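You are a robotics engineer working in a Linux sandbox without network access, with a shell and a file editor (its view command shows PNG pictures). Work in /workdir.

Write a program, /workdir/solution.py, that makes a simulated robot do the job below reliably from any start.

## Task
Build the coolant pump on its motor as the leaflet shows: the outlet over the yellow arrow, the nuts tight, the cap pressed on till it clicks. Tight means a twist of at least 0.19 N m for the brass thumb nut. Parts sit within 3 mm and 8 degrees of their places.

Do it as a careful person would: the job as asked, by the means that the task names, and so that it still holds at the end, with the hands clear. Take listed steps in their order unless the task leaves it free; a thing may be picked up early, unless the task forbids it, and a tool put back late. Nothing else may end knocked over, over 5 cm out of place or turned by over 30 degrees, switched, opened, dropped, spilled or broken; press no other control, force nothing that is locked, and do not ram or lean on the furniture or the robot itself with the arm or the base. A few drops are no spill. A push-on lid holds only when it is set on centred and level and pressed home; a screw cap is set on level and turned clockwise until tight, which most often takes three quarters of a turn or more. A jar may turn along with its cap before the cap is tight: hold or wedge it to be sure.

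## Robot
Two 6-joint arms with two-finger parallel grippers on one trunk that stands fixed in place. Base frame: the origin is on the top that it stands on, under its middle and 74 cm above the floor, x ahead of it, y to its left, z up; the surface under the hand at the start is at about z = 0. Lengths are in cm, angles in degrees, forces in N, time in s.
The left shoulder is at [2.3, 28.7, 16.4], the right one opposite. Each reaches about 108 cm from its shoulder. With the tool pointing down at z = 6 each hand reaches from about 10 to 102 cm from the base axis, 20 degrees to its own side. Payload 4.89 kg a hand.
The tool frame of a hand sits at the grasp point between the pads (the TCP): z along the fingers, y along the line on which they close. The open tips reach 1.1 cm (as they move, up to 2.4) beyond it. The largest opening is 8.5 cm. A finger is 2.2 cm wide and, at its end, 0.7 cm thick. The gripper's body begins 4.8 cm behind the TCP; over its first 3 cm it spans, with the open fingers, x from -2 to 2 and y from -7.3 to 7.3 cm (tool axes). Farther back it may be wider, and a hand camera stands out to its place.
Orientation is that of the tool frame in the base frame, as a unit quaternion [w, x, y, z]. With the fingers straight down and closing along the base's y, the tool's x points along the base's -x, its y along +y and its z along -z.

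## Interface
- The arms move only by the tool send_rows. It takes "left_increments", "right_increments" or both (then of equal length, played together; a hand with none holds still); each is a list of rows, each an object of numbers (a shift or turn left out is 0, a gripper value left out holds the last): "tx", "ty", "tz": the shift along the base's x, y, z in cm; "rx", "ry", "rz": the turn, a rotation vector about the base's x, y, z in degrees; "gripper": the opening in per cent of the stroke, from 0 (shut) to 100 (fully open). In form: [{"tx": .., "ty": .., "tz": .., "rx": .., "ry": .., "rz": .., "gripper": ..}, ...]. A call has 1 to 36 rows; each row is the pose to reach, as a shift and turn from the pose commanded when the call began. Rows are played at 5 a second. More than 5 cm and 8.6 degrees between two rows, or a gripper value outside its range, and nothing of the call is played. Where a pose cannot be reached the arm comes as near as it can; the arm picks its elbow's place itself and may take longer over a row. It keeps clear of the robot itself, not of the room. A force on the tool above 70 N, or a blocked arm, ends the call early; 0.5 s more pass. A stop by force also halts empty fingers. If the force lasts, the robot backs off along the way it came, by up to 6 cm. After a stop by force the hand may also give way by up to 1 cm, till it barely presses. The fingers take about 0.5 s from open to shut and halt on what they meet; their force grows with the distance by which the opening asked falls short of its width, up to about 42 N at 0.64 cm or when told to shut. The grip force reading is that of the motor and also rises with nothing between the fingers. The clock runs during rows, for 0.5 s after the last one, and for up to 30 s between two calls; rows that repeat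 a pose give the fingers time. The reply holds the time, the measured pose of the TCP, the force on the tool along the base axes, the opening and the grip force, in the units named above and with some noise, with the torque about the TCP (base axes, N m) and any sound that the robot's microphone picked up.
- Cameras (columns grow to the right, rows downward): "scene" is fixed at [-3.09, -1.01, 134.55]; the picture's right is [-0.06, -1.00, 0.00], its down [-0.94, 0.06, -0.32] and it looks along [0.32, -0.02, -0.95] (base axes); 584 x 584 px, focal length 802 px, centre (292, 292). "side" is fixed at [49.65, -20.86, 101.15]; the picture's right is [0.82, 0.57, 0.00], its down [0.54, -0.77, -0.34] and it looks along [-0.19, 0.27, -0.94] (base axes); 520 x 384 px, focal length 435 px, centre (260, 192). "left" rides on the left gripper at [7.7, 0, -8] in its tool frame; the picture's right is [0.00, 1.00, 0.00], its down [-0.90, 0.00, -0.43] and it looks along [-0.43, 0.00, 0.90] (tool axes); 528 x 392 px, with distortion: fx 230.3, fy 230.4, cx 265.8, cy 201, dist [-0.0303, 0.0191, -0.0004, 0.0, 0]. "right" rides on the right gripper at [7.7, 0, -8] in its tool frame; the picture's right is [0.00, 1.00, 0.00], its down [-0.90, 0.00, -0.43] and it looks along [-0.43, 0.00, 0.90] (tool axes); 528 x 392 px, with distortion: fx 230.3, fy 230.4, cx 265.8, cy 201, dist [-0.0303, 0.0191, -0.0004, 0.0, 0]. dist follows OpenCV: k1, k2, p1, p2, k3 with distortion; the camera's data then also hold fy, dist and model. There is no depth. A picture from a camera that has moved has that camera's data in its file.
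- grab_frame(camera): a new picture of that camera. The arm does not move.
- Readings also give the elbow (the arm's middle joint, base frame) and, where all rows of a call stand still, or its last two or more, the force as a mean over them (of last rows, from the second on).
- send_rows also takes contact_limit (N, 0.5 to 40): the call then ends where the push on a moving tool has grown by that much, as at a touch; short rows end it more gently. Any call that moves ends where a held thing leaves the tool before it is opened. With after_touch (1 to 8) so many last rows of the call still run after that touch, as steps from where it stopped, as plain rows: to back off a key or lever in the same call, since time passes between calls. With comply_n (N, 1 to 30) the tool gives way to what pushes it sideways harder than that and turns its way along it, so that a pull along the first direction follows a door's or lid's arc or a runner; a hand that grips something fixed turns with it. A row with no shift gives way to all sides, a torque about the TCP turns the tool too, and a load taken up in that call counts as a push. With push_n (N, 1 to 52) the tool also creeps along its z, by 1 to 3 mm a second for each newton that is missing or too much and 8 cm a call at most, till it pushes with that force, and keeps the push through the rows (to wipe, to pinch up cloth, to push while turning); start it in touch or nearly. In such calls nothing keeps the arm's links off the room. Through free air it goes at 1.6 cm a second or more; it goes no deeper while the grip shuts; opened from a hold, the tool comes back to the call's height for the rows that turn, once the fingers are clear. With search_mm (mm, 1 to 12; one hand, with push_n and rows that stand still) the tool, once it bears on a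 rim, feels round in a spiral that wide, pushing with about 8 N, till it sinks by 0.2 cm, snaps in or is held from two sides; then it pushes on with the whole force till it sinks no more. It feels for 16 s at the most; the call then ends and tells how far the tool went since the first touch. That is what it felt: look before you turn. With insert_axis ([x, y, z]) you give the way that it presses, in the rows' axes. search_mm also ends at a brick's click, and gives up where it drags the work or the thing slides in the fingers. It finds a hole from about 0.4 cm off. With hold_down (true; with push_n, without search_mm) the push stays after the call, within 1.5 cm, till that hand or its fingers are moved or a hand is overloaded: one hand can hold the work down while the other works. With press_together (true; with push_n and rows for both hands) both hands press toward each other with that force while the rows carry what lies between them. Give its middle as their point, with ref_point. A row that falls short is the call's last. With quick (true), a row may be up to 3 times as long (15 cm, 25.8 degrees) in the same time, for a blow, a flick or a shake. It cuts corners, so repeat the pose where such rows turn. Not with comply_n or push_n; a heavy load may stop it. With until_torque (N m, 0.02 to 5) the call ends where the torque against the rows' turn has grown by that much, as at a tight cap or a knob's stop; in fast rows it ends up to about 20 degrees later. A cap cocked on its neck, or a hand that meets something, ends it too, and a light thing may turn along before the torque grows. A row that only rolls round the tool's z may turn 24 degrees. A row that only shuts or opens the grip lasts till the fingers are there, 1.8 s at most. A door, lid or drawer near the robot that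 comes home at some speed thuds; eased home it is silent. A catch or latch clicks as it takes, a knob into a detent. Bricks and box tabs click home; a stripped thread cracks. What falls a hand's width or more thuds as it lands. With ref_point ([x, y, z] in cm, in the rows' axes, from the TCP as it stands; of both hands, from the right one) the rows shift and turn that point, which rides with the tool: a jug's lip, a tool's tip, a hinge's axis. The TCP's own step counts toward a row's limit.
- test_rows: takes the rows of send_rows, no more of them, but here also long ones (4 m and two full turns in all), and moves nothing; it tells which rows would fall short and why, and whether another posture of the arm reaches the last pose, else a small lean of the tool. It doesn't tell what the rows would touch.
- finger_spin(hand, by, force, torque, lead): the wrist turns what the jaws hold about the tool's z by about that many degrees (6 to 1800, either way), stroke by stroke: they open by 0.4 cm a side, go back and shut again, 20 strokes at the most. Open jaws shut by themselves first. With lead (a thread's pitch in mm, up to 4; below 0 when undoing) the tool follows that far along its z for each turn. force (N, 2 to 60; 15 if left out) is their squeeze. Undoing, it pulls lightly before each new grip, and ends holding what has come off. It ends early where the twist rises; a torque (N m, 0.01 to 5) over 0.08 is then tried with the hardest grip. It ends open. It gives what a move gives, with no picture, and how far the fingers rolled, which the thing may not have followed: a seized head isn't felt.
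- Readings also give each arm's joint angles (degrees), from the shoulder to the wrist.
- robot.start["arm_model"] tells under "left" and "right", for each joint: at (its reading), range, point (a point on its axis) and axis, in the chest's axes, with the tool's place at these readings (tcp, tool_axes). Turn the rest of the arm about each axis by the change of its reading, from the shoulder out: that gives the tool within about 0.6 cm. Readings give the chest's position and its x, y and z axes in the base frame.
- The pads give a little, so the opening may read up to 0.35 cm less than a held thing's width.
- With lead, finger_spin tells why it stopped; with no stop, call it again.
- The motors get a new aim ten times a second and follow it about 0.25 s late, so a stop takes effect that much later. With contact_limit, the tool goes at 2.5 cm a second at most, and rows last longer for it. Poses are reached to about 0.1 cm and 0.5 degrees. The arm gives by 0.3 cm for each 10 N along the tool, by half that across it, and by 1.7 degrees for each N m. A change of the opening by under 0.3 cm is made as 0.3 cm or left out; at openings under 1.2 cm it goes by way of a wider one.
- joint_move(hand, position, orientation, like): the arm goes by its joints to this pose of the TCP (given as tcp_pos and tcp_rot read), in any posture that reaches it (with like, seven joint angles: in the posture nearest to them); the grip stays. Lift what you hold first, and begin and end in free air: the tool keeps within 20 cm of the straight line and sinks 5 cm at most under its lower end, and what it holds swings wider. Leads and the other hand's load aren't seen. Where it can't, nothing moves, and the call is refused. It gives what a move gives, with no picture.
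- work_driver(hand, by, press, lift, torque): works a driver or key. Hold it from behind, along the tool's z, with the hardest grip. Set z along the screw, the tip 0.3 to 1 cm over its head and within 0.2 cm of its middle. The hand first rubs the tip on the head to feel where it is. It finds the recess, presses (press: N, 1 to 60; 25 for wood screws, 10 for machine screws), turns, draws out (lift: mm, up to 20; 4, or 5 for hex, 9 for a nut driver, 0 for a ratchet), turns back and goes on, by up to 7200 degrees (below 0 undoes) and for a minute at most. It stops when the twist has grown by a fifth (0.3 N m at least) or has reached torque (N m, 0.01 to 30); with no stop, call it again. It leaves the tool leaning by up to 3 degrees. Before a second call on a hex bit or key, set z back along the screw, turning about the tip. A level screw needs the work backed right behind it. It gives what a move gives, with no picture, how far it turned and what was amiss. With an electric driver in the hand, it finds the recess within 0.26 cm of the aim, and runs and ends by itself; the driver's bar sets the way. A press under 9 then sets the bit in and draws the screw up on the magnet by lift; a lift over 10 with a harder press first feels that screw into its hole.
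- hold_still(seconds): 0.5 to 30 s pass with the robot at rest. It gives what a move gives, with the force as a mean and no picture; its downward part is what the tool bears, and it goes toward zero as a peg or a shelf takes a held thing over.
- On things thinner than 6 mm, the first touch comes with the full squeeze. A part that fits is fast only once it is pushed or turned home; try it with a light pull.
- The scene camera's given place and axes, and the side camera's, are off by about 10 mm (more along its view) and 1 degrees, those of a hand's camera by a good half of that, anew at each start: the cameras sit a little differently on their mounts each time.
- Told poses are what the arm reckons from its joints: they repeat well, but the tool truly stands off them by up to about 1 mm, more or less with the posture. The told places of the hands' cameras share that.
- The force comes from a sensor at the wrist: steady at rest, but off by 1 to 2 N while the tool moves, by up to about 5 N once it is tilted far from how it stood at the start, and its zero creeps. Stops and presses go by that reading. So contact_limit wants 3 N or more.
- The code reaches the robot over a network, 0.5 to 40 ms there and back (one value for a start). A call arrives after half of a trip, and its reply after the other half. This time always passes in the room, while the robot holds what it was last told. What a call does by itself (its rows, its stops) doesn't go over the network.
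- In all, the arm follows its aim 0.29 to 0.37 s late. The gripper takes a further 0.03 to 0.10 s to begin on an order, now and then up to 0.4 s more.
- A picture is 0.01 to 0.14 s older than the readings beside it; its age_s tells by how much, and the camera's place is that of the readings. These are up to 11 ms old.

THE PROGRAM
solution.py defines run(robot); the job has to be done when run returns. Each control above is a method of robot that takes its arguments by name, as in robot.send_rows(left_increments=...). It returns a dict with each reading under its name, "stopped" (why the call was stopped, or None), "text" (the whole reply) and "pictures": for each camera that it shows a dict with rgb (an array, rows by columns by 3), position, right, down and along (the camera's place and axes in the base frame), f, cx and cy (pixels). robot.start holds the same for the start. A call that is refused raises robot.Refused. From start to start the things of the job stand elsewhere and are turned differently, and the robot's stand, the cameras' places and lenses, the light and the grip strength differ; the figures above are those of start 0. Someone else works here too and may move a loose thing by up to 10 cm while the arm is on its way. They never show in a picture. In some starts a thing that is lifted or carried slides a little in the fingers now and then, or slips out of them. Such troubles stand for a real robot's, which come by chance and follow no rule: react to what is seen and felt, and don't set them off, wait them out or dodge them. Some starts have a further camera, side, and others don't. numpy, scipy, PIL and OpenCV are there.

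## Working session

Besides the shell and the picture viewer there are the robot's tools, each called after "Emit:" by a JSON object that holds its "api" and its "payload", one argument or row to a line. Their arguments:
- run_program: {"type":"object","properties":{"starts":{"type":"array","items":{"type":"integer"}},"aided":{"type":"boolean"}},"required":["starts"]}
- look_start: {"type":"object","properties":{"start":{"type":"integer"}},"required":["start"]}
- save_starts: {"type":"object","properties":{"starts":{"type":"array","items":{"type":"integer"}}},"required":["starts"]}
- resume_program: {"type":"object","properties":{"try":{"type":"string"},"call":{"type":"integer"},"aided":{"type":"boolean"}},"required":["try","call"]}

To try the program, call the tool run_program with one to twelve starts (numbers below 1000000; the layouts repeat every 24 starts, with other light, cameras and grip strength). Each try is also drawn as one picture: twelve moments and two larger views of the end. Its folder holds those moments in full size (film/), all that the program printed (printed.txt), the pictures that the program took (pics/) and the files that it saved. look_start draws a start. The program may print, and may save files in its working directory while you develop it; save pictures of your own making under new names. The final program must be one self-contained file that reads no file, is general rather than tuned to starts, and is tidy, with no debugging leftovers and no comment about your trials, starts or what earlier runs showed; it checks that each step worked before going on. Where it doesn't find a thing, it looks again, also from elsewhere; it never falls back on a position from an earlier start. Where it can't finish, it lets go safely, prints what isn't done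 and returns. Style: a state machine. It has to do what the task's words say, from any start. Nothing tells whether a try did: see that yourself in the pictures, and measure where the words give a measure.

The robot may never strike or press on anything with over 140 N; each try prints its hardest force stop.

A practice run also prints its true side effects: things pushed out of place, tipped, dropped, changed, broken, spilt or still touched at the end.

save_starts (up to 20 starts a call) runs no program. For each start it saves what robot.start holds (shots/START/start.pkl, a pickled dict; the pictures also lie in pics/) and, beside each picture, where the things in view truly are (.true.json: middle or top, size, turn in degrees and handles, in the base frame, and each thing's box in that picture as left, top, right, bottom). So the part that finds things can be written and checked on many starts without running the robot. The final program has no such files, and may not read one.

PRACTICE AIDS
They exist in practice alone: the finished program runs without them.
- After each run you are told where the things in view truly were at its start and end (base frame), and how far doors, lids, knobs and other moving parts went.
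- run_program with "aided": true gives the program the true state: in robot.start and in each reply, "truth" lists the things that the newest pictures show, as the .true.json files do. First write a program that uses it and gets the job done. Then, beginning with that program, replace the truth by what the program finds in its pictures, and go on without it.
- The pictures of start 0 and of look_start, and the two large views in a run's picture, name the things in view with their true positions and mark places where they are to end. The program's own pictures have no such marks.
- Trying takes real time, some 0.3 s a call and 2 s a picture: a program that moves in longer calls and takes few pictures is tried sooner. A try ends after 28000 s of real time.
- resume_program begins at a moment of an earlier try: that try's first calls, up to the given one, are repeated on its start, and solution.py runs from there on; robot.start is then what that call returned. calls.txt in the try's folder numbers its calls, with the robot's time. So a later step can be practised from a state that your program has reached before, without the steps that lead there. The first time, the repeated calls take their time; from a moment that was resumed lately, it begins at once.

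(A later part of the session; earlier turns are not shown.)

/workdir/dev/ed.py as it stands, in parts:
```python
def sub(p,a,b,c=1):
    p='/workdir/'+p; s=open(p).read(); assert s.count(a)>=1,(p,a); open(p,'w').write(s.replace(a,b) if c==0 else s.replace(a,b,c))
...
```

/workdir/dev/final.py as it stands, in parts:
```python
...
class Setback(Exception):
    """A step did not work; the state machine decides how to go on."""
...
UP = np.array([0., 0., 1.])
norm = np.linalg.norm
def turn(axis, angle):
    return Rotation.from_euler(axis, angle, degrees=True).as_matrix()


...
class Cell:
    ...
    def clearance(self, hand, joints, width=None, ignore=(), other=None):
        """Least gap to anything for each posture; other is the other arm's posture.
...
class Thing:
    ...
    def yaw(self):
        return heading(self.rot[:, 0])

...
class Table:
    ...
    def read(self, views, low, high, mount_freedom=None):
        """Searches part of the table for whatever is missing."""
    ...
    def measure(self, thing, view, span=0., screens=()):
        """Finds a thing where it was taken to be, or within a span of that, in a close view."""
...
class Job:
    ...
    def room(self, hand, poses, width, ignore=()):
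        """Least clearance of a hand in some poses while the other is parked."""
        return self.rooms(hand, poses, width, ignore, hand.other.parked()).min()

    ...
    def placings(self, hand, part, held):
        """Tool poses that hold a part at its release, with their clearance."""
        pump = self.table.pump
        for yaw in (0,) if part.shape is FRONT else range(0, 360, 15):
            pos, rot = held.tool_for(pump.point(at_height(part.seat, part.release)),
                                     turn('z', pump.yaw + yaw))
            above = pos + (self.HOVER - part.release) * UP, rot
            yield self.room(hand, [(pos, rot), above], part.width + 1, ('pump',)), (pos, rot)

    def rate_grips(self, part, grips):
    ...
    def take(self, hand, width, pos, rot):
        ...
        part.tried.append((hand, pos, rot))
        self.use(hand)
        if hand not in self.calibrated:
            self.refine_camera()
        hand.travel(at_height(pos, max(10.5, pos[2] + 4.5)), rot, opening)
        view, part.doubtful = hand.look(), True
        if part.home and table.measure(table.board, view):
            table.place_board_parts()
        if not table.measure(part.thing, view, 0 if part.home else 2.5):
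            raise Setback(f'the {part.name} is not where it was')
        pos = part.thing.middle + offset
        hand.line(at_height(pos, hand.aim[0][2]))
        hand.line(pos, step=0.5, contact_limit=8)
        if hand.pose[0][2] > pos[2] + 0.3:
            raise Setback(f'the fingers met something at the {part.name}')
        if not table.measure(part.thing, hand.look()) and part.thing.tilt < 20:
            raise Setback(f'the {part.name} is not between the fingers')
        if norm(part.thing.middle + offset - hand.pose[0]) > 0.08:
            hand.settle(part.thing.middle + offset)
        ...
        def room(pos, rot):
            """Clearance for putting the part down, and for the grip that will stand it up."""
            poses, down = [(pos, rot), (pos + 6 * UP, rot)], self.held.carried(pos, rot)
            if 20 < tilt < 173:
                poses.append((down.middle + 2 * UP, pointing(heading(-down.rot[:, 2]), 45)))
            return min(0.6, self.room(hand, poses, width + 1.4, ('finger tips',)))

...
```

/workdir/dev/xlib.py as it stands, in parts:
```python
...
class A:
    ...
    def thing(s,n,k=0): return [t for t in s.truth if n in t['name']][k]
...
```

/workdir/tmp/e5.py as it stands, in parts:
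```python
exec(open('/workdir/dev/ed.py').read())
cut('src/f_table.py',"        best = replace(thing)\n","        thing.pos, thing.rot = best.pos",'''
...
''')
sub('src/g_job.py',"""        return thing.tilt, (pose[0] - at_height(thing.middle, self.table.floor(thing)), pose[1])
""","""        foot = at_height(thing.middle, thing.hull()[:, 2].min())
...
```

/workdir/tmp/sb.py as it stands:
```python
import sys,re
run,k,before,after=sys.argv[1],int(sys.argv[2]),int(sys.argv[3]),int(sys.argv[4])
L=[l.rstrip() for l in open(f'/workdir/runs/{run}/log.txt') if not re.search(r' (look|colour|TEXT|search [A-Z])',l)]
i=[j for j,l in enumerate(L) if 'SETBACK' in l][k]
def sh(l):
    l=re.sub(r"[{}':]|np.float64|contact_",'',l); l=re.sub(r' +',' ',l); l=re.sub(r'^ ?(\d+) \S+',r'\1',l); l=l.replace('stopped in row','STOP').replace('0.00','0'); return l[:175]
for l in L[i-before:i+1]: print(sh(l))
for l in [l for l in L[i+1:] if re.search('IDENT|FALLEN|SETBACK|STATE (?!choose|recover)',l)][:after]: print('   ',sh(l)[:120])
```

Emit:
{"api": "run_program", "payload": {
  "starts": [95,92,93,81,74,75,76,77],
  "aided": true
}}

```text
start 95: the program ran to its end; ended at 898 s after 627 calls; force stops 0; side effects: none; picture: runs/037_start95/film.png
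truly, at the start (base frame, cm): pump motor middle [11.2, -15.2, 8.9], turned 80.0 degrees; white rear casing middle [-6.7, -8.8, 2.1], turned -12.0 degrees; ceramic spindle middle [7.3, 8.0, 3.4], turned -44.0 degrees; carbon thrust ring middle [9.1, 3.4, 1.7], turned -44.0 degrees; carbon thrust ring middle [12.0, 6.5, 1.7], turned -44.0 degrees; green impeller middle [20.0, 7.8, 1.5], turned 56.0 degrees; red casing seal middle [15.2, 0.4, 1.6], turned -44.0 degrees; black front casing middle [30.6, -29.2, 2.3], turned 44.0 degrees; brass inlet strainer middle [28.5, -15.1, 1.1], turned 175.0 degrees; brass thumb nut middle [37.0, -17.5, 0.8], turned 115.0 degrees; brass thumb nut middle [25.1, -11.1, 0.8], turned -49.0 degrees; brass thumb nut middle [42.9, -28.5, 0.8], turned 73.0 degrees; orange inlet cap middle [39.5, -35.6, 0.9], turned 123.0 degrees; pump leaflet middle [48.6, 5.4, 13.3], turned -38.0 degrees
truly, at the end (base frame, cm): pump motor middle [11.2, -15.3, 8.9], turned 74.0 degrees; white rear casing middle [11.8, -15.0, 11.5], turned -13.0 degrees; green impeller middle [11.7, -15.0, 12.7], turned 39.0 degrees; red casing seal middle [11.8, -15.0, 13.3], turned -92.0 degrees; black front casing middle [10.9, -14.0, 15.8], turned 74.0 degrees; brass inlet strainer middle [11.8, -14.9, 17.7], turned -154.0 degrees; brass thumb nut middle [15.1, -11.8, 16.8], turned 139.0 degrees; brass thumb nut middle [7.5, -13.7, 16.8], turned -89.0 degrees; brass thumb nut middle [13.0, -19.3, 16.8], turned 99.0 degrees; orange inlet cap middle [11.8, -14.9, 18.2], turned -177.0 degrees; pump parts board middle [10.2, 5.2, 1.1], turned -44.0 degrees
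The pump is built.

start 92: the program ran to its end; ended at 1139 s after 819 calls; force stops 0; side effects: none; picture: runs/037_start92/film.png
truly, at the start (base frame, cm): pump motor middle [30.1, 14.8, 8.9], turned -135.0 degrees; white rear casing middle [38.7, 38.8, 2.1], turned 53.0 degrees; ceramic spindle middle [49.0, 34.3, 3.4], turned -133.0 degrees; carbon thrust ring middle [44.5, 32.4, 1.7], turned -133.0 degrees; carbon thrust ring middle [47.5, 29.5, 1.7], turned -133.0 degrees; green impeller middle [46.2, 48.6, 1.5], turned -177.0 degrees; red casing seal middle [41.5, 26.3, 1.6], turned -133.0 degrees; black front casing middle [8.1, 17.2, 2.3], turned 38.0 degrees; brass inlet strainer middle [39.3, 10.1, 1.1], turned -160.0 degrees; brass thumb nut middle [25.5, -0.6, 0.8], turned 26.0 degrees; brass thumb nut middle [21.2, -7.4, 0.8], turned -120.0 degrees; brass thumb nut middle [13.5, 10.4, 0.8], turned 52.0 degrees; orange inlet cap middle [9.0, -4.2, 0.9], turned -138.0 degrees; pump leaflet middle [53.3, 0.4, 13.3], turned -142.0 degrees; pump parts board middle [46.3, 31.4, 1.1], turned -133.0 degrees
truly, at the end (base frame, cm): pump motor middle [30.3, 14.6, 8.9], turned -136.0 degrees; white rear casing middle [29.5, 14.5, 11.5], turned -53.0 degrees; ceramic spindle middle [29.5, 14.6, 12.7], turned -162.0 degrees; carbon thrust ring middle [29.6, 14.6, 14.4], turned -165.0 degrees; carbon thrust ring middle [29.6, 14.6, 10.9], turned 140.0 degrees; green impeller middle [29.6, 14.6, 12.7], turned 178.0 degrees; red casing seal middle [29.5, 14.5, 13.3], turned -180.0 degrees; black front casing middle [29.9, 13.2, 15.8], turned -136.0 degrees; brass inlet strainer middle [29.5, 14.5, 17.7], turned -59.0 degrees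; brass thumb nut middle [25.1, 13.4, 16.8], turned 32.0 degrees; brass thumb nut middle [30.7, 18.9, 16.8], turned -83.0 degrees; brass thumb nut middle [32.6, 11.3, 16.8], turned 32.0 degrees; orange inlet cap middle [29.5, 14.5, 18.2], turned -30.0 degrees; pump leaflet middle [53.3, 0.4, 13.3], turned -142.0 degrees; pump parts board middle [46.3, 31.4, 1.1], turned -133.0 degrees
Setback: the left hand cannot reach [29. 15. 25.].
Setback: the left hand cannot reach [29. 15. 25.].
Setback: the left hand cannot reach [29. 15. 25.].
Setback: stopped in row 4 (left hand): the held thing left the tool; the commanded pose is now the measured one.
Setback: stopped in row 3 (left hand): the held thing left the tool; the commanded pose is now the measured one.
The pump is built.

start 93: the program ran to its end; ended at 1155 s after 788 calls; force stops 0; side effects: none; picture: runs/037_start93/film.png
truly, at the start (base frame, cm): pump motor middle [20.4, -32.5, 8.9], turned -131.0 degrees; white rear casing middle [41.8, -9.8, 2.1], turned -138.0 degrees; ceramic spindle middle [41.8, 23.7, 3.4], turned -90.0 degrees; carbon thrust ring middle [39.8, 19.2, 1.7], turned -90.0 degrees; carbon thrust ring middle [44.0, 19.2, 1.7], turned -90.0 degrees; green impeller middle [18.2, 24.0, 1.5], turned 155.0 degrees; red casing seal middle [41.8, 12.7, 1.6], turned -90.0 degrees; black front casing middle [15.4, 1.9, 2.3], turned 90.0 degrees; brass inlet strainer middle [26.9, 28.1, 1.1], turned -52.0 degrees; brass thumb nut middle [33.2, 5.8, 0.8], turned -84.0 degrees; brass thumb nut middle [35.7, -27.1, 0.8], turned 132.0 degrees; brass thumb nut middle [34.5, -9.3, 0.8], turned 103.0 degrees; orange inlet cap middle [27.7, -4.9, 0.9], turned -82.0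 degrees; pump leaflet middle [67.7, 0.0, 13.3], turned -96.0 degrees; pump parts board middle [41.8, 19.7, 1.1], turned -90.0 degrees
truly, at the end (base frame, cm): pump motor middle [20.3, -32.4, 8.9], turned -130.0 degrees; white rear casing middle [19.6, -32.6, 11.5], turned -116.0 degrees; ceramic spindle middle [19.6, -32.6, 12.7], turned -147.0 degrees; carbon thrust ring middle [19.6, -32.5, 14.4], turned -100.0 degrees; carbon thrust ring middle [19.6, -32.5, 10.9], turned -78.0 degrees; green impeller middle [19.6, -32.5, 12.7], turned 58.0 degrees; red casing seal middle [19.6, -32.6, 13.3], turned -122.0 degrees; black front casing middle [20.1, -33.7, 15.8], turned -130.0 degrees; brass inlet strainer middle [19.7, -32.5, 17.7], turned -139.0 degrees; brass thumb nut middle [15.3, -34.1, 16.8], turned -143.0 degrees; brass thumb nut middle [23.0, -35.5, 16.8], turned 88.0 degrees; brass thumb nut middle [20.3, -28.1, 16.8], turned 65.0 degrees; orange inlet cap middle [19.6, -32.5, 18.2], turned 152.0 degrees
Setback: stopped in row 18 (left hand): the held thing left the tool; the commanded pose is now the measured one.
Setback: stopped in row 5 (left hand): the held thing left the tool; the commanded pose is now the measured one.
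The pump is built.

start 81: the program ran to its end; ended at 1274 s after 878 calls; force stops 0; side effects: none; picture: runs/037_start81/film.png
truly, at the start (base frame, cm): pump motor middle [34.0, 19.8, 8.9], turned -179.0 degrees; white rear casing middle [13.5, 22.1, 2.1], turned 63.0 degrees; ceramic spindle middle [35.0, 43.0, 3.4], turned -90.0 degrees; carbon thrust ring middle [33.0, 38.5, 1.7], turned -90.0 degrees; carbon thrust ring middle [37.2, 38.5, 1.7], turned -90.0 degrees; green impeller middle [23.7, 51.6, 1.5], turned -175.0 degrees; red casing seal middle [35.0, 32.0, 1.6], turned -90.0 degrees; black front casing middle [18.4, -2.3, 2.3], turned -71.0 degrees; brass inlet strainer middle [43.1, 43.1, 1.1], turned -60.0 degrees; brass thumb nut middle [18.4, -13.6, 0.8], turned 28.0 degrees; brass thumb nut middle [47.7, 8.5, 0.8], turned 142.0 degrees; brass thumb nut middle [45.4, 13.1, 0.8], turned -89.0 degrees; orange inlet cap middle [29.5, 0.0, 0.9], turned 29.0 degrees; pump leaflet middle [61.8, 20.5, 13.3], turned -91.0 degrees; pump parts board middle [35.0, 39.0, 1.1], turned -90.0 degrees
truly, at the end (base frame, cm): pump motor middle [33.9, 19.8, 8.9], turned 178.0 degrees; white rear casing middle [33.2, 20.4, 11.5], turned 74.0 degrees; ceramic spindle middle [33.2, 20.4, 12.7], turned -138.0 degrees; carbon thrust ring middle [33.2, 20.5, 14.4], turned -88.0 degrees; carbon thrust ring middle [33.2, 20.5, 10.9], turned -78.0 degrees; green impeller middle [33.2, 20.5, 12.7], turned -133.0 degrees; red casing seal middle [33.3, 20.5, 13.3], turned -107.0 degrees; black front casing middle [32.6, 19.3, 15.8], turned 177.0 degrees; brass inlet strainer middle [33.3, 20.4, 17.7], turned -92.0 degrees; brass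 thumb nut middle [29.5, 22.8, 16.8], turned 33.0 degrees; brass thumb nut middle [33.1, 15.9, 16.8], turned 113.0 degrees; brass thumb nut middle [37.3, 22.5, 16.8], turned -86.0 degrees; orange inlet cap middle [33.3, 20.4, 18.2], turned 27.0 degrees; pump leaflet middle [61.8, 20.5, 13.3], turned -91.0 degrees; pump parts board middle [35.0, 39.0, 1.1], turned -90.0 degrees
Setback: stopped in row 4 (left hand): the held thing left the tool; the commanded pose is now the measured one.
Setback: no clear way for the left hand to [16. 32. 10.].
Setback: stopped in row 7 (right hand): the held thing left the tool; the commanded pose is now the measured one.
Setback: stopped in row 4 (right hand): the held thing left the tool; the commanded pose is now the measured one.
Setback: the impeller is not made out.
The pump is built.

start 74: the program ran to its end; ended at 869 s after 626 calls; force stops 0; side effects: none; picture: runs/037_start74/film.png
truly, at the start (base frame, cm): pump motor middle [18.7, 8.9, 8.9], turned -19.0 degrees; white rear casing middle [23.1, 39.5, 2.1], turned 3.0 degrees; ceramic spindle middle [33.0, 30.5, 3.4], turned -91.0 degrees; carbon thrust ring middle [30.9, 26.0, 1.7], turned -91.0 degrees; carbon thrust ring middle [35.1, 26.0, 1.7], turned -91.0 degrees; green impeller middle [23.2, 29.4, 1.5], turned -63.0 degrees; red casing seal middle [32.9, 19.5, 1.6], turned -91.0 degrees; black front casing middle [37.6, -14.3, 2.3], turned 79.0 degrees; brass inlet strainer middle [45.5, 23.6, 1.1], turned -72.0 degrees; brass thumb nut middle [45.6, -29.9, 0.8], turned 76.0 degrees; brass thumb nut middle [14.3, -16.2, 0.8], turned 161.0 degrees; brass thumb nut middle [32.2, 4.4, 0.8], turned -179.0 degrees; orange inlet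 cap middle [19.9, -23.8, 0.9], turned -117.0 degrees; pump leaflet middle [61.6, 6.4, 13.3], turned -87.0 degrees; pump parts board middle [32.9, 26.5, 1.1], turned -91.0 degrees
truly, at the end (base frame, cm): pump motor middle [18.8, 8.8, 8.9], turned -21.0 degrees; white rear casing middle [19.1, 8.1, 11.5], turned 12.0 degrees; green impeller middle [19.1, 8.0, 12.7], turned -66.0 degrees; red casing seal middle [19.2, 8.1, 13.3], turned -80.0 degrees; black front casing middle [20.2, 8.9, 15.8], turned -22.0 degrees; brass inlet strainer middle [19.2, 8.1, 17.7], turned -124.0 degrees; brass thumb nut middle [20.8, 12.3, 16.8], turned 74.0 degrees; brass thumb nut middle [14.7, 7.4, 16.8], turned 177.0 degrees; brass thumb nut middle [22.0, 4.6, 16.8], turned -176.0 degrees; orange inlet cap middle [19.2, 8.1, 18.2], turned -66.0 degrees; pump parts board middle [32.9, 26.5, 1.1], turned -91.0 degrees
The pump is built.

start 75: the program ran to its end; ended at 958 s after 685 calls; force stops 0; side effects: none; picture: runs/037_start75/film.png
truly, at the start (base frame, cm): pump motor middle [29.1, 15.6, 8.9], turned 78.0 degrees; white rear casing middle [8.4, 28.3, 2.1], turned 88.0 degrees; ceramic spindle middle [36.1, 43.1, 3.4], turned -87.0 degrees; carbon thrust ring middle [34.3, 38.5, 1.7], turned -87.0 degrees; carbon thrust ring middle [38.5, 38.7, 1.7], turned -87.0 degrees; green impeller middle [27.6, 43.7, 1.5], turned -109.0 degrees; red casing seal middle [36.6, 32.1, 1.6], turned -87.0 degrees; black front casing middle [9.5, -13.3, 2.3], turned -166.0 degrees; brass inlet strainer middle [41.4, 18.9, 1.1], turned 56.0 degrees; brass thumb nut middle [29.4, 4.9, 0.8], turned 108.0 degrees; brass thumb nut middle [48.7, 3.7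, 0.8], turned 47.0 degrees; brass thumb nut middle [47.0, -13.5, 0.8], turned -51.0 degrees; orange inlet cap middle [33.9, -21.7, 0.9], turned -162.0 degrees; pump leaflet middle [63.2, 4.6, 13.3], turned -93.0 degrees; pump parts board middle [36.3, 39.1, 1.1], turned -87.0 degrees
truly, at the end (base frame, cm): pump motor middle [28.9, 15.8, 8.9], turned 74.0 degrees; white rear casing middle [29.5, 16.3, 11.5], turned 117.0 degrees; green impeller middle [29.4, 16.3, 12.7], turned -152.0 degrees; red casing seal middle [29.6, 16.3, 13.3], turned -90.0 degrees; black front casing middle [28.7, 17.2, 15.8], turned 74.0 degrees; brass inlet strainer middle [29.6, 16.3, 17.7], turned 56.0 degrees; brass thumb nut middle [32.8, 19.4, 16.8], turned 112.0 degrees; brass thumb nut middle [25.2, 17.5, 16.8], turned 63.0 degrees; brass thumb nut middle [30.6, 11.9, 16.8], turned -86.0 degrees; orange inlet cap middle [29.6, 16.3, 18.2], turned -43.0 degrees; pump parts board middle [36.3, 39.1, 1.1], turned -87.0 degrees; pump leaflet middle [63.2, 4.6, 13.3], turned -93.0 degrees
Setback: the rear casing is not where it was.
The pump is built.

start 76: the program ran to its end; ended at 909 s after 646 calls; force stops 0; side effects: none; picture: runs/037_start76/film.png
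truly, at the start (base frame, cm): pump motor middle [34.3, -21.9, 8.9], turned 14.0 degrees; white rear casing middle [22.5, -9.2, 2.1], turned 67.0 degrees; ceramic spindle middle [14.1, 13.2, 3.4], turned -29.0 degrees; carbon thrust ring middle [17.0, 9.3, 1.7], turned -29.0 degrees; carbon thrust ring middle [19.1, 13.0, 1.7], turned -29.0 degrees; green impeller middle [-5.1, 11.3, 1.5], turned -2.0 degrees; red casing seal middle [23.7, 7.9, 1.6], turned -29.0 degrees; black front casing middle [13.8, -29.3, 2.3], turned 56.0 degrees; brass inlet strainer middle [30.0, -1.7, 1.1], turned -178.0 degrees; brass thumb nut middle [49.8, -42.7, 0.8], turned 159.0 degrees; brass thumb nut middle [8.9, -10.5, 0.8], turned -47.0 degrees; brass thumb nut middle [45.3, -13.0, 0.8], turned 64.0 degrees; orange inlet cap middle [59.2, -35.4, 0.9], turned -56.0 degrees; pump leaflet middle [55.3, 2.1, 13.3], turned -42.0 degrees; pump parts board middle [17.6, 11.3, 1.1], turned -29.0 degrees
truly, at the end (base frame, cm): pump motor middle [34.2, -21.7, 8.9], turned 15.0 degrees; white rear casing middle [34.9, -22.1, 11.5], turned 6.0 degrees; ceramic spindle middle [34.9, -22.2, 12.7], turned -91.0 degrees; carbon thrust ring middle [34.9, -22.2, 14.4], turned -77.0 degrees; carbon thrust ring middle [34.9, -22.2, 10.9], turned -69.0 degrees; green impeller middle [34.9, -22.2, 12.7], turned 42.0 degrees; red casing seal middle [34.9, -22.1, 13.3], turned -46.0 degrees; black front casing middle [35.2, -20.8, 15.8], turned 14.0 degrees; brass inlet strainer middle [34.9, -22.1, 17.7], turned 121.0 degrees; brass thumb nut middle [33.8, -17.7, 16.8], turned 143.0 degrees; brass thumb nut middle [31.7, -25.2, 16.8], turned -96.0 degrees; brass thumb nut middle [39.3,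 -23.2, 16.8], turned 47.0 degrees; orange inlet cap middle [34.9, -22.1, 18.2], turned -131.0 degrees; pump leaflet middle [55.3, 2.1, 13.3], turned -42.0 degrees
The pump is built.

start 77: the program ran to its end; ended at 1023 s after 733 calls; force stops 0; side effects: none; picture: runs/037_start77/film.png
truly, at the start (base frame, cm): pump motor middle [18.6, -0.3, 8.9], turned 49.0 degrees; white rear casing middle [42.9, -13.4, 2.1], turned 122.0 degrees; ceramic spindle middle [33.0, 19.4, 3.4], turned -82.0 degrees; carbon thrust ring middle [31.7, 14.7, 1.7], turned -82.0 degrees; carbon thrust ring middle [35.8, 15.2, 1.7], turned -82.0 degrees; green impeller middle [43.9, 38.0, 1.5], turned -178.0 degrees; red casing seal middle [34.5, 8.5, 1.6], turned -82.0 degrees; black front casing middle [16.6, -17.2, 2.3], turned 91.0 degrees; brass inlet strainer middle [52.8, 25.4, 1.1], turned -39.0 degrees; brass thumb nut middle [34.9, -4.6, 0.8], turned -79.0 degrees; brass thumb nut middle [28.6, -39.2, 0.8], turned 4.0 degrees; brass thumb nut middle [41.8, 0.8, 0.8], turned -174.0 degrees; orange inlet cap middle [43.2, -24.2, 0.9], turned -29.0 degrees; pump leaflet middle [62.7, -2.8, 13.3], turned -92.0 degrees; pump parts board middle [33.6, 15.4, 1.1], turned -82.0 degrees
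truly, at the end (base frame, cm): pump motor middle [18.4, -0.8, 8.9], turned 37.0 degrees; white rear casing middle [19.3, -0.9, 11.5], turned 158.0 degrees; ceramic spindle middle [19.3, -0.9, 12.7], turned -102.0 degrees; carbon thrust ring middle [19.4, -0.9, 14.4], turned -114.0 degrees; carbon thrust ring middle [19.3, -0.8, 10.9], turned -49.0 degrees; green impeller middle [19.4, -0.9, 12.7], turned 171.0 degrees; red casing seal middle [19.3, -0.9, 13.3], turned -85.0 degrees; black front casing middle [19.0, 0.4, 15.8], turned 37.0 degrees; brass inlet strainer middle [19.2, -0.9, 17.7], turned -105.0 degrees; brass thumb nut middle [23.7, -0.4, 16.8], turned -121.0 degrees; brass thumb nut middle [17.4, -5.0, 16.8], turned -10.0 degrees; brass thumb nut middle [16.5, 2.7, 16.8], turned 143.0 degrees; orange inlet cap middle [19.2, -0.9, 18.2], turned -40.0 degrees; pump parts board middle [33.6, 15.4, 1.1], turned -82.0 degrees
Setback: the fingers met something at the rear casing.
The pump is built.
```

```bash
cd /workdir; python3 tmp/sb.py 037_start92 0 9 12 | cut -c1-150; echo; python3 tmp/sb.py 037_start75 0 4 2; echo; python3 tmp/sb.py 037_start77 0 4 2; echo; python3 tmp/sb.py 037_start81 1 7 22 | cut -c1-150; for r in 037_start77; do echo $r; grep -n "STATE\|fit PUMP" runs/$r/log.txt | awk '/STATE/{s=$0; sub(/.*STATE /,"",s); sub(/ real.*/,"",s)} /fit PUMP/{match($0,/true.*yaw -?[0-9]+/); t=substr($0,RSTART,RLENGTH); sub(/z\[.*\]/,"",t); if(t!=last){print $2,s,t; last=t}}' | tail -22; done
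```

```text
228 fit FRONT 1v q 0.21 [8.27 15.93 5.04] moved [-0.03 0.02 0.01] yaw 52.55 tilt 0.37 true 8.36 15.99 z[5.0, 9.6] yaw 68 tilt 0
228 fit FRONT 1v q 0.27 [8.27 15.94 5.04] moved [-0.03 0.02 0.01] yaw 54.60 tilt 0.41 true 8.36 15.99 z[5.0, 9.6] yaw 68 tilt 0
228 fit FRONT 1v q 0.26 [8.26 15.92 5.04] moved [-0.04 0.01 0.01] yaw 58.99 tilt 0.49 true 8.36 15.99 z[5.0, 9.6] yaw 68 tilt 0
228 fit FRONT 1v q 0.48 [8.26 15.90 5.05] moved [-0.05 -0.01 0.02] yaw 67.19 tilt 0.84 true 8.36 15.99 z[5.0, 9.6] yaw 68 tilt 0
228 fit FRONT 1v q 0.48 [8.25 15.90 5.05] moved [-0.05 -0.01 0.02] yaw 67.33 tilt 0.79 true 8.36 15.99 z[5.0, 9.6] yaw 68 tilt 0
228 fit FRONT 1v q 0.23 [8.27 15.94 5.04] moved [-0.03 0.03 0.01] yaw 71.08 tilt 0.61 true 8.36 15.99 z[5.0, 9.6] yaw 68 tilt 0
228 fit FRONT 1v q 0.27 [8.26 15.93 5.04] moved [-0.04 0.01 0.01] yaw 76.22 tilt 0.44 true 8.36 15.99 z[5.0, 9.6] yaw 68 tilt 0
228 fit FRONT 1v q 0.28 [8.27 15.92 5.04] moved [-0.03 0.01 0.01] yaw 76.42 tilt 0.49 true 8.36 15.99 z[5.0, 9.6] yaw 68 tilt 0
228 fit FRONT 1v q 0.21 [8.26 15.93 5.04] moved [-0.04 0.02 0.01] yaw 83.39 tilt 0.40 true 8.36 15.99 z[5.0, 9.6] yaw 68 tilt 0
228 SETBACK the left hand cannot reach [29. 15. 25.] | true 8.36 15.99 z[5.0, 9.6] yaw 68 tilt 0
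    228 STATE search front casing left real 543
    243 STATE place front casing left real 569
    244 SETBACK the left hand cannot reach [29. 15. 25.] | true 8.36 15.90 z[22.8, 27.5] yaw 13 tilt 0
    244 STATE search front casing left real 570
    260 STATE place front casing left real 594
    261 SETBACK the left hand cannot reach [29. 15. 25.] | true 8.40 15.84 z[22.8, 27.4] yaw -7 tilt 0
    261 STATE set_down front casing left real 595
    268 STATE examine front casing left real 611
    283 IDENT front casing 4 v [19.04 21.04 2.30] low 0 tilt 0 | true 19.06 21.09 z[0.0, 4.6] yaw 68 tilt 0 | 00.59 00.65 00
    283 STATE pick front casing left real 631
    294 STATE place front casing left real 648
    309 STATE check front casing left real 687

65 > r 4 rz 83.87 [29.74 16.01 23.46] F [0.10 -0.10 -0.30] Tz 0.02 w 4.99 g 0.10
67 > r 9 tx -21.14, ty 11.92, tz -13.0, rx 10.41, ry 5.97, rz 0.37 [8.59 27.92 10.50] F [1.10 -0.10 0] Tz 0.07 w 7.14 g 0
68 fit REAR 1v q 0.02 [8.42 28.25 0] moved [0.03 -0.07 0] yaw 0 tilt 0 true 9.60 22.40 z[0.0, 4.1] yaw 88 tilt 0
68 fit REAR 1v q 0.17 [9.78 22.79 0] moved [-0.04 -0.07 0] yaw 0 tilt 0 true 9.60 22.40 z[0.0, 4.1] yaw 88 tilt 0
68 SETBACK the rear casing is not where it was | true 9.60 22.40 z[0.0, 4.1] yaw 88 tilt 0
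    68 STATE search rear casing right real 158
    79 FALLEN rear casing 0.44 10,22/1.80*(.56-.02) 0.06 28,6/178.48*(.17-.07)

64 fit REAR 1v q 0.10 [42.93 -13.47 0] moved [-0.03 -0.03 0] yaw 0 tilt 0 true 40.90 -17.30 z[0.0, 4.1] yaw 122 tilt 0
64 fit REAR 1v q 0.44 [42.07 -14.74 0] moved [0.07 -0.04 0] yaw -0 tilt 0 true 40.90 -17.30 z[0.0, 4.1] yaw 122 tilt 0
65 > r 1 tx -0.88, ty -1.3 [42.09 -14.73 10.53] F [-0.30 1.00 0] Tz 0 w 7.11 g 0
66 > r 11 tz -5.48 limit 8 [42.08 -14.74 5.55] F [1.10 0.30 0.30] Tz -0.01 w 7.11 g 0 STOP 11 (right hand) the force on the tool change
66 SETBACK the fingers met something at the rear casing | true 40.90 -17.30 z[0.0, 4.1] yaw 122 tilt 0
    67 STATE search rear casing right real 159
    82 FALLEN rear casing 0.40 40,-20/1.82*(.52-.04) 0.07 51,-16/70.60*(.16-.08)

229 STATE choose impeller left real 517
229 STATE pick impeller left real 517
230 test left hand would fall short row 9 (row 9 the arm would meet the robots body; short by 0.9 cm and 7.0 degrees; no clear posture reaches the las
231 test left hand would fall short row 9 (row 9 the arm would meet the robots body; short by 0.9 cm and 5.0 degrees; no clear posture reaches the las
232 test left hand would fall short row 10 (row 10 the arm would meet the robots body; short by 2.0 cm and 0.0 degrees; no clear posture reaches the l
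233 test left hand would fall short row 9, 10 (row 9 the arm would meet the robots body; short by 0.6 cm and 4.0 degrees; no clear posture reaches the
234 test left hand would fall short row 10 (row 10 the arm would meet the robots body; short by 2.4 cm and 4.0 degrees; no clear posture reaches the l
234 SETBACK no clear way for the left hand to [16. 32. 10.] | true 16.00 33.00 z[0.0, 3.0] yaw -45 tilt 0
    235 STATE search impeller left real 523
    246 STATE pick impeller left real 541
    259 STATE place impeller right real 568
    262 SETBACK STOP 7 (right hand) the held thing left the tool; the commanded pose is now the measured one | true 16.00 32
    263 STATE search impeller right real 574
    279 FALLEN impeller 0.25 31,27/71.65*(.45-.12) 0.01 29,30/158.08*(.12-.07)
    279 STATE examine impeller right real 595
    291 IDENT impeller 3 v [30.50 26.95 1.80] low 0 tilt 69.00 | true 30.50 26.90 z[-1.4, 4.8] yaw 21 tilt 68 | 00.24 690.43
    291 STATE set_out impeller right real 618
    299 STATE set_down impeller right real 638
    305 STATE examine impeller right real 655
    318 IDENT impeller 4 v [19.02 33.11 1.50] low 0 tilt 0 | true 19.00 33.10 z[0.0, 3.0] yaw -68 tilt 0 | 00.57 690.19 690.
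    318 STATE pick impeller right real 686
    326 SETBACK STOP 4 (right hand) the held thing left the tool; the commanded pose is now the measured one | true 19.00 33
    328 STATE search impeller right real 702
    339 FALLEN impeller 0.37 24,33/70.67*(.56-.00) 0 28,34/136.05*(.10-.01)
    339 STATE examine impeller right real 716
    352 IDENT impeller 4 v [24.24 33.06 1.80] low 0 tilt 69.00 | true 24.20 33.10 z[-1.4, 4.8] yaw -160 tilt 68 | 00.16 690.
    352 STATE set_out impeller right real 740
    361 STATE set_down impeller right real 763
    367 STATE examine impeller right real 783
    377 IDENT impeller 3 v none [16.03 30.05 1.61] | true 22.10 28.70 z[0.0, 3.0] yaw -39 tilt 0 | 00.24 690.06 690.07 690.0
037_start77
44 survey  left true 19.44 -0.17  yaw 79
383 run_down strainer left true 19.34 -0.07  yaw 79
386 run_down strainer left true 19.34 -0.06  yaw 80
393 run_down strainer left true 19.34 -0.07  yaw 79
400 run_down strainer left true 19.34 -0.06  yaw 80
468 run_down strainer left true 19.34 -0.14  yaw 81
487 tighten strainer left true 19.44 -0.26  yaw 80
499 tighten strainer left true 19.34 -0.38  yaw 78
524 tighten strainer left true 19.45 -0.63  yaw 75
531 tighten strainer left true 19.35 -0.66  yaw 73
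551 tighten strainer right true 19.25 -0.77  yaw 72
565 tighten strainer right true 19.25 -0.79  yaw 71
582 tighten strainer right true 19.15 -0.93  yaw 68
606 tighten strainer left true 19.15 -0.83  yaw 68
630 tighten strainer left true 19.25 -0.86  yaw 66
681 place strainer left true 19.25 -0.85  yaw 67
```

```bash
cd /workdir; for r in runs/037_*; do echo $r $(grep "note tight" $r/log.txt | awk '{printf "%s:%s/%s ",$7,$8,$9}'); done; cat > tmp/t15.py <<'E'
import glob,re,numpy as np
pat=re.compile(r'^\s*(\d+)\s+\S+\s+fit (\w+) 1v q (\S+) \[(\S+) (\S+) (\S+)\] moved \[(\S+) (\S+) (\S+)\] yaw (\S+) tilt (\S+) true (\S+) (\S+) z')
R=[]
for f in sorted(glob.glob('/workdir/runs/03*/log.txt')):
    st=None; cur=None
    for l in open(f):
        if 'STATE' in l:
            st=l.split()[3]; cur=None
        m=pat.match(l)
        if m and st in('pick','set_out') and m[2] not in('PUMP','BOARD'):
            v=[float(x) for x in m.groups()[2:]]
            if cur is None: cur=dict(n=m[1],fits=[],name=m[2],run=f.split('/')[-2]); R.append(cur)
            if cur['n']==m[1]: cur['fits'].append(v)
out=[]
for c in R:
    a=c['fits'][0]; prior=np.array(a[1:3])-a[4:6]; true=np.array(a[9:11]); e=np.linalg.norm(prior-true); b=max(c['fits'],key=lambda v:v[0])
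    if a[8]<20: out.append((e,f"{c['run']} {c['n']} {c['name']} prior err {e:.2f} q {[v[0] for v in c['fits']]} step {np.linalg.norm(np.array(b[1:3])-prior):.2f} err {np.linalg.norm(np.array(b[1:3])-true):.2f}"))
out.sort(reverse=True); print(len(out))
for e,s in out[:32]: print(s)
E
python3 tmp/t15.py
```

```text
runs/037_start74 1:1/0 3:3/0 2:5/0 1:1/0 3:1/0
runs/037_start75 1:9/1 2:1/1 3:6/1 1:1/1 2:1/1
runs/037_start76 1:1/0 3:5/0 2:6/0 3:2/0 2:1/0 1:1/0
runs/037_start77 1:1/0 3:3/0 2:3/0 3:2/0 2:1/0 1:2/0 3:5/0 1:1/0 2:1/0
runs/037_start81 1:1/0 3:3/0 2:4/0 3:2/0 2:1/0 1:1/0
runs/037_start92 1:1/0 2:4/0 3:3/0 2:1/0 1:1/0
runs/037_start93 1:1/0 2:2/0 3:3/0 1:1/0 2:1/0
runs/037_start95 1:1/0 2:3/0 3:3/0 1:1/0 2:2/0 3:1/0 1:1/0
645
031_start20 531 STRAINER prior err 35.61 q [0.62, 0.62] step 0.03 err 35.63
031_start20 440 IMPELLER prior err 28.24 q [0.6, 0.61] step 0.01 err 28.22
031_start20 307 IMPELLER prior err 28.22 q [0.72, 0.71] step 0.03 err 28.25
031_start20 378 IMPELLER prior err 28.21 q [0.61, 0.62] step 0.03 err 28.19
031_start20 219 RING prior err 19.69 q [0.68, 0.68] step 0.02 err 19.69
031_start3 679 RING prior err 15.79 q [0.43, 0.46] step 0.03 err 15.81
031_start3 637 RING prior err 15.76 q [0.5, 0.49] step 0.02 err 15.78
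031_start20 706 CAP prior err 15.49 q [0.82, 0.82] step 0.02 err 15.51
030_start5 655 STRAINER prior err 6.99 q [0.66, 0.66] step 0.01 err 6.99
030_start5 534 STRAINER prior err 6.77 q [0.8, 0.78] step 0.01 err 6.77
037_start75 68 REAR prior err 6.04 q [0.02, 0.17] step 5.70 err 0.43
030_start17 529 CAP prior err 5.99 q [0.74, 0.81] step 0.05 err 5.94
030_start22 505 IMPELLER prior err 5.13 q [0.73, 0.73] step 0.06 err 5.15
037_start77 64 REAR prior err 4.38 q [0.1, 0.44] step 1.58 err 2.81
030_start22 527 IMPELLER prior err 2.97 q [0.67, 0.67] step 0.03 err 2.98
035_start61 68 REAR prior err 0.76 q [0.14, 0.4] step 0.79 err 0.06
031_start6 65 REAR prior err 0.54 q [0.16, 0.56] step 0.53 err 0.13
031_start11 479 SEAL prior err 0.40 q [0.29] step 0.04 err 0.36
035_start63 702 STRAINER prior err 0.36 q [0.33, 0.71] step 0.33 err 0.07
031_start11 211 RING prior err 0.36 q [0.32, 0.68] step 0.56 err 0.43
035_start57 159 IMPELLER prior err 0.33 q [0.73] step 0.26 err 0.12
036_start93 637 STRAINER prior err 0.32 q [0.62] step 0.29 err 0.19
037_start93 182 IMPELLER prior err 0.31 q [0.72] step 0.22 err 0.10
037_start93 622 STRAINER prior err 0.31 q [0.67] step 0.30 err 0.21
036_start93 139 IMPELLER prior err 0.30 q [0.59] step 0.16 err 0.15
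037_start77 321 NUT prior err 0.29 q [0.6] step 0.23 err 0.06
037_start77 244 FRONT prior err 0.28 q [0.59] step 0.13 err 0.16
035_start63 143 IMPELLER prior err 0.28 q [0.66] step 0.21 err 0.08
030_start22 68 REAR prior err 0.28 q [0.35, 0.34] step 0.26 err 0.11
036_start93 116 RING prior err 0.26 q [0.6] step 0.15 err 0.12
035_start57 595 STRAINER prior err 0.26 q [0.75] step 0.22 err 0.11
034_start52 464 NUT prior err 0.25 q [0.62, 0.62] step 0.24 err 0.01
```

```bash
cd /workdir; cat > tmp/e1.py <<'E'
exec(open('/workdir/dev/ed.py').read())
sub('src/g_job.py','''        """Tool poses that hold a part at its release, with their clearance."""''','''        """Tool poses that hold a part at its release, with their clearance and some play in yaw."""''')
sub('src/g_job.py','''            above = pos + (self.HOVER - part.release) * UP, rot
            yield self.room(hand, [(pos, rot), above], part.width + 1, ('pump',)), (pos, rot)
''','''            poses = [(pos + rise * UP, turn('z', play) @ rot)
                     for rise in (0, self.HOVER - part.release) for play in (-4, 4)]
            yield self.room(hand, poses, part.width + 1, ('pump',)), (pos, rot)
''')
sub('src/g_job.py','''        if not table.measure(part.thing, view, 0 if part.home else 2.5):
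            raise Setback(f'the {part.name} is not where it was')
''','''        expected = part.thing.middle
        if not table.measure(part.thing, view, 0 if part.home else 2.5) or norm(
                part.thing.middle - expected) > 1:
            raise Setback(f'the {part.name} is not where it was')
''')
E
python3 tmp/e1.py; sh dev/build.sh; awk 'length>104{print FNR": "$0}' dev/final.py; sed -n '/    def take(self/,/def sight_load/p' src/g_job.py | head -22
```

```text
1523:             poses += itertools.islice((pose for pose in side if self.room(hand, [pose], STROKE) > 1.6), 1)
1793:         options = self.rate_grips(part, self.grips(part) if thing.tilt < 20 else self.fallen_grips(part))
    def take(self, hand, width, pos, rot):
        """Grips the part with the tool at this pose, corrected by what it sees, and lifts it."""
        part, table = self.part, self.table
        offset, opening, floor = pos - part.thing.middle, width + 1.4, table.floor(part.thing)
        part.tried.append((hand, pos, rot))
        self.use(hand)
        if hand not in self.calibrated:
            self.refine_camera()
        hand.travel(at_height(pos, max(10.5, pos[2] + 4.5)), rot, opening)
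        view, part.doubtful = hand.look(), True
        if part.home and table.measure(table.board, view):
            table.place_board_parts()
        expected = part.thing.middle
        if not table.measure(part.thing, view, 0 if part.home else 2.5) or norm(
                part.thing.middle - expected) > 1:
            raise Setback(f'the {part.name} is not where it was')
        pos = part.thing.middle + offset
        hand.line(at_height(pos, hand.aim[0][2]))
        hand.line(pos, step=0.5, contact_limit=8)
        if hand.pose[0][2] > pos[2] + 0.3:
            raise Setback(f'the fingers met something at the {part.name}')
        if not table.measure(part.thing, hand.look()) and part.thing.tilt < 20:
```

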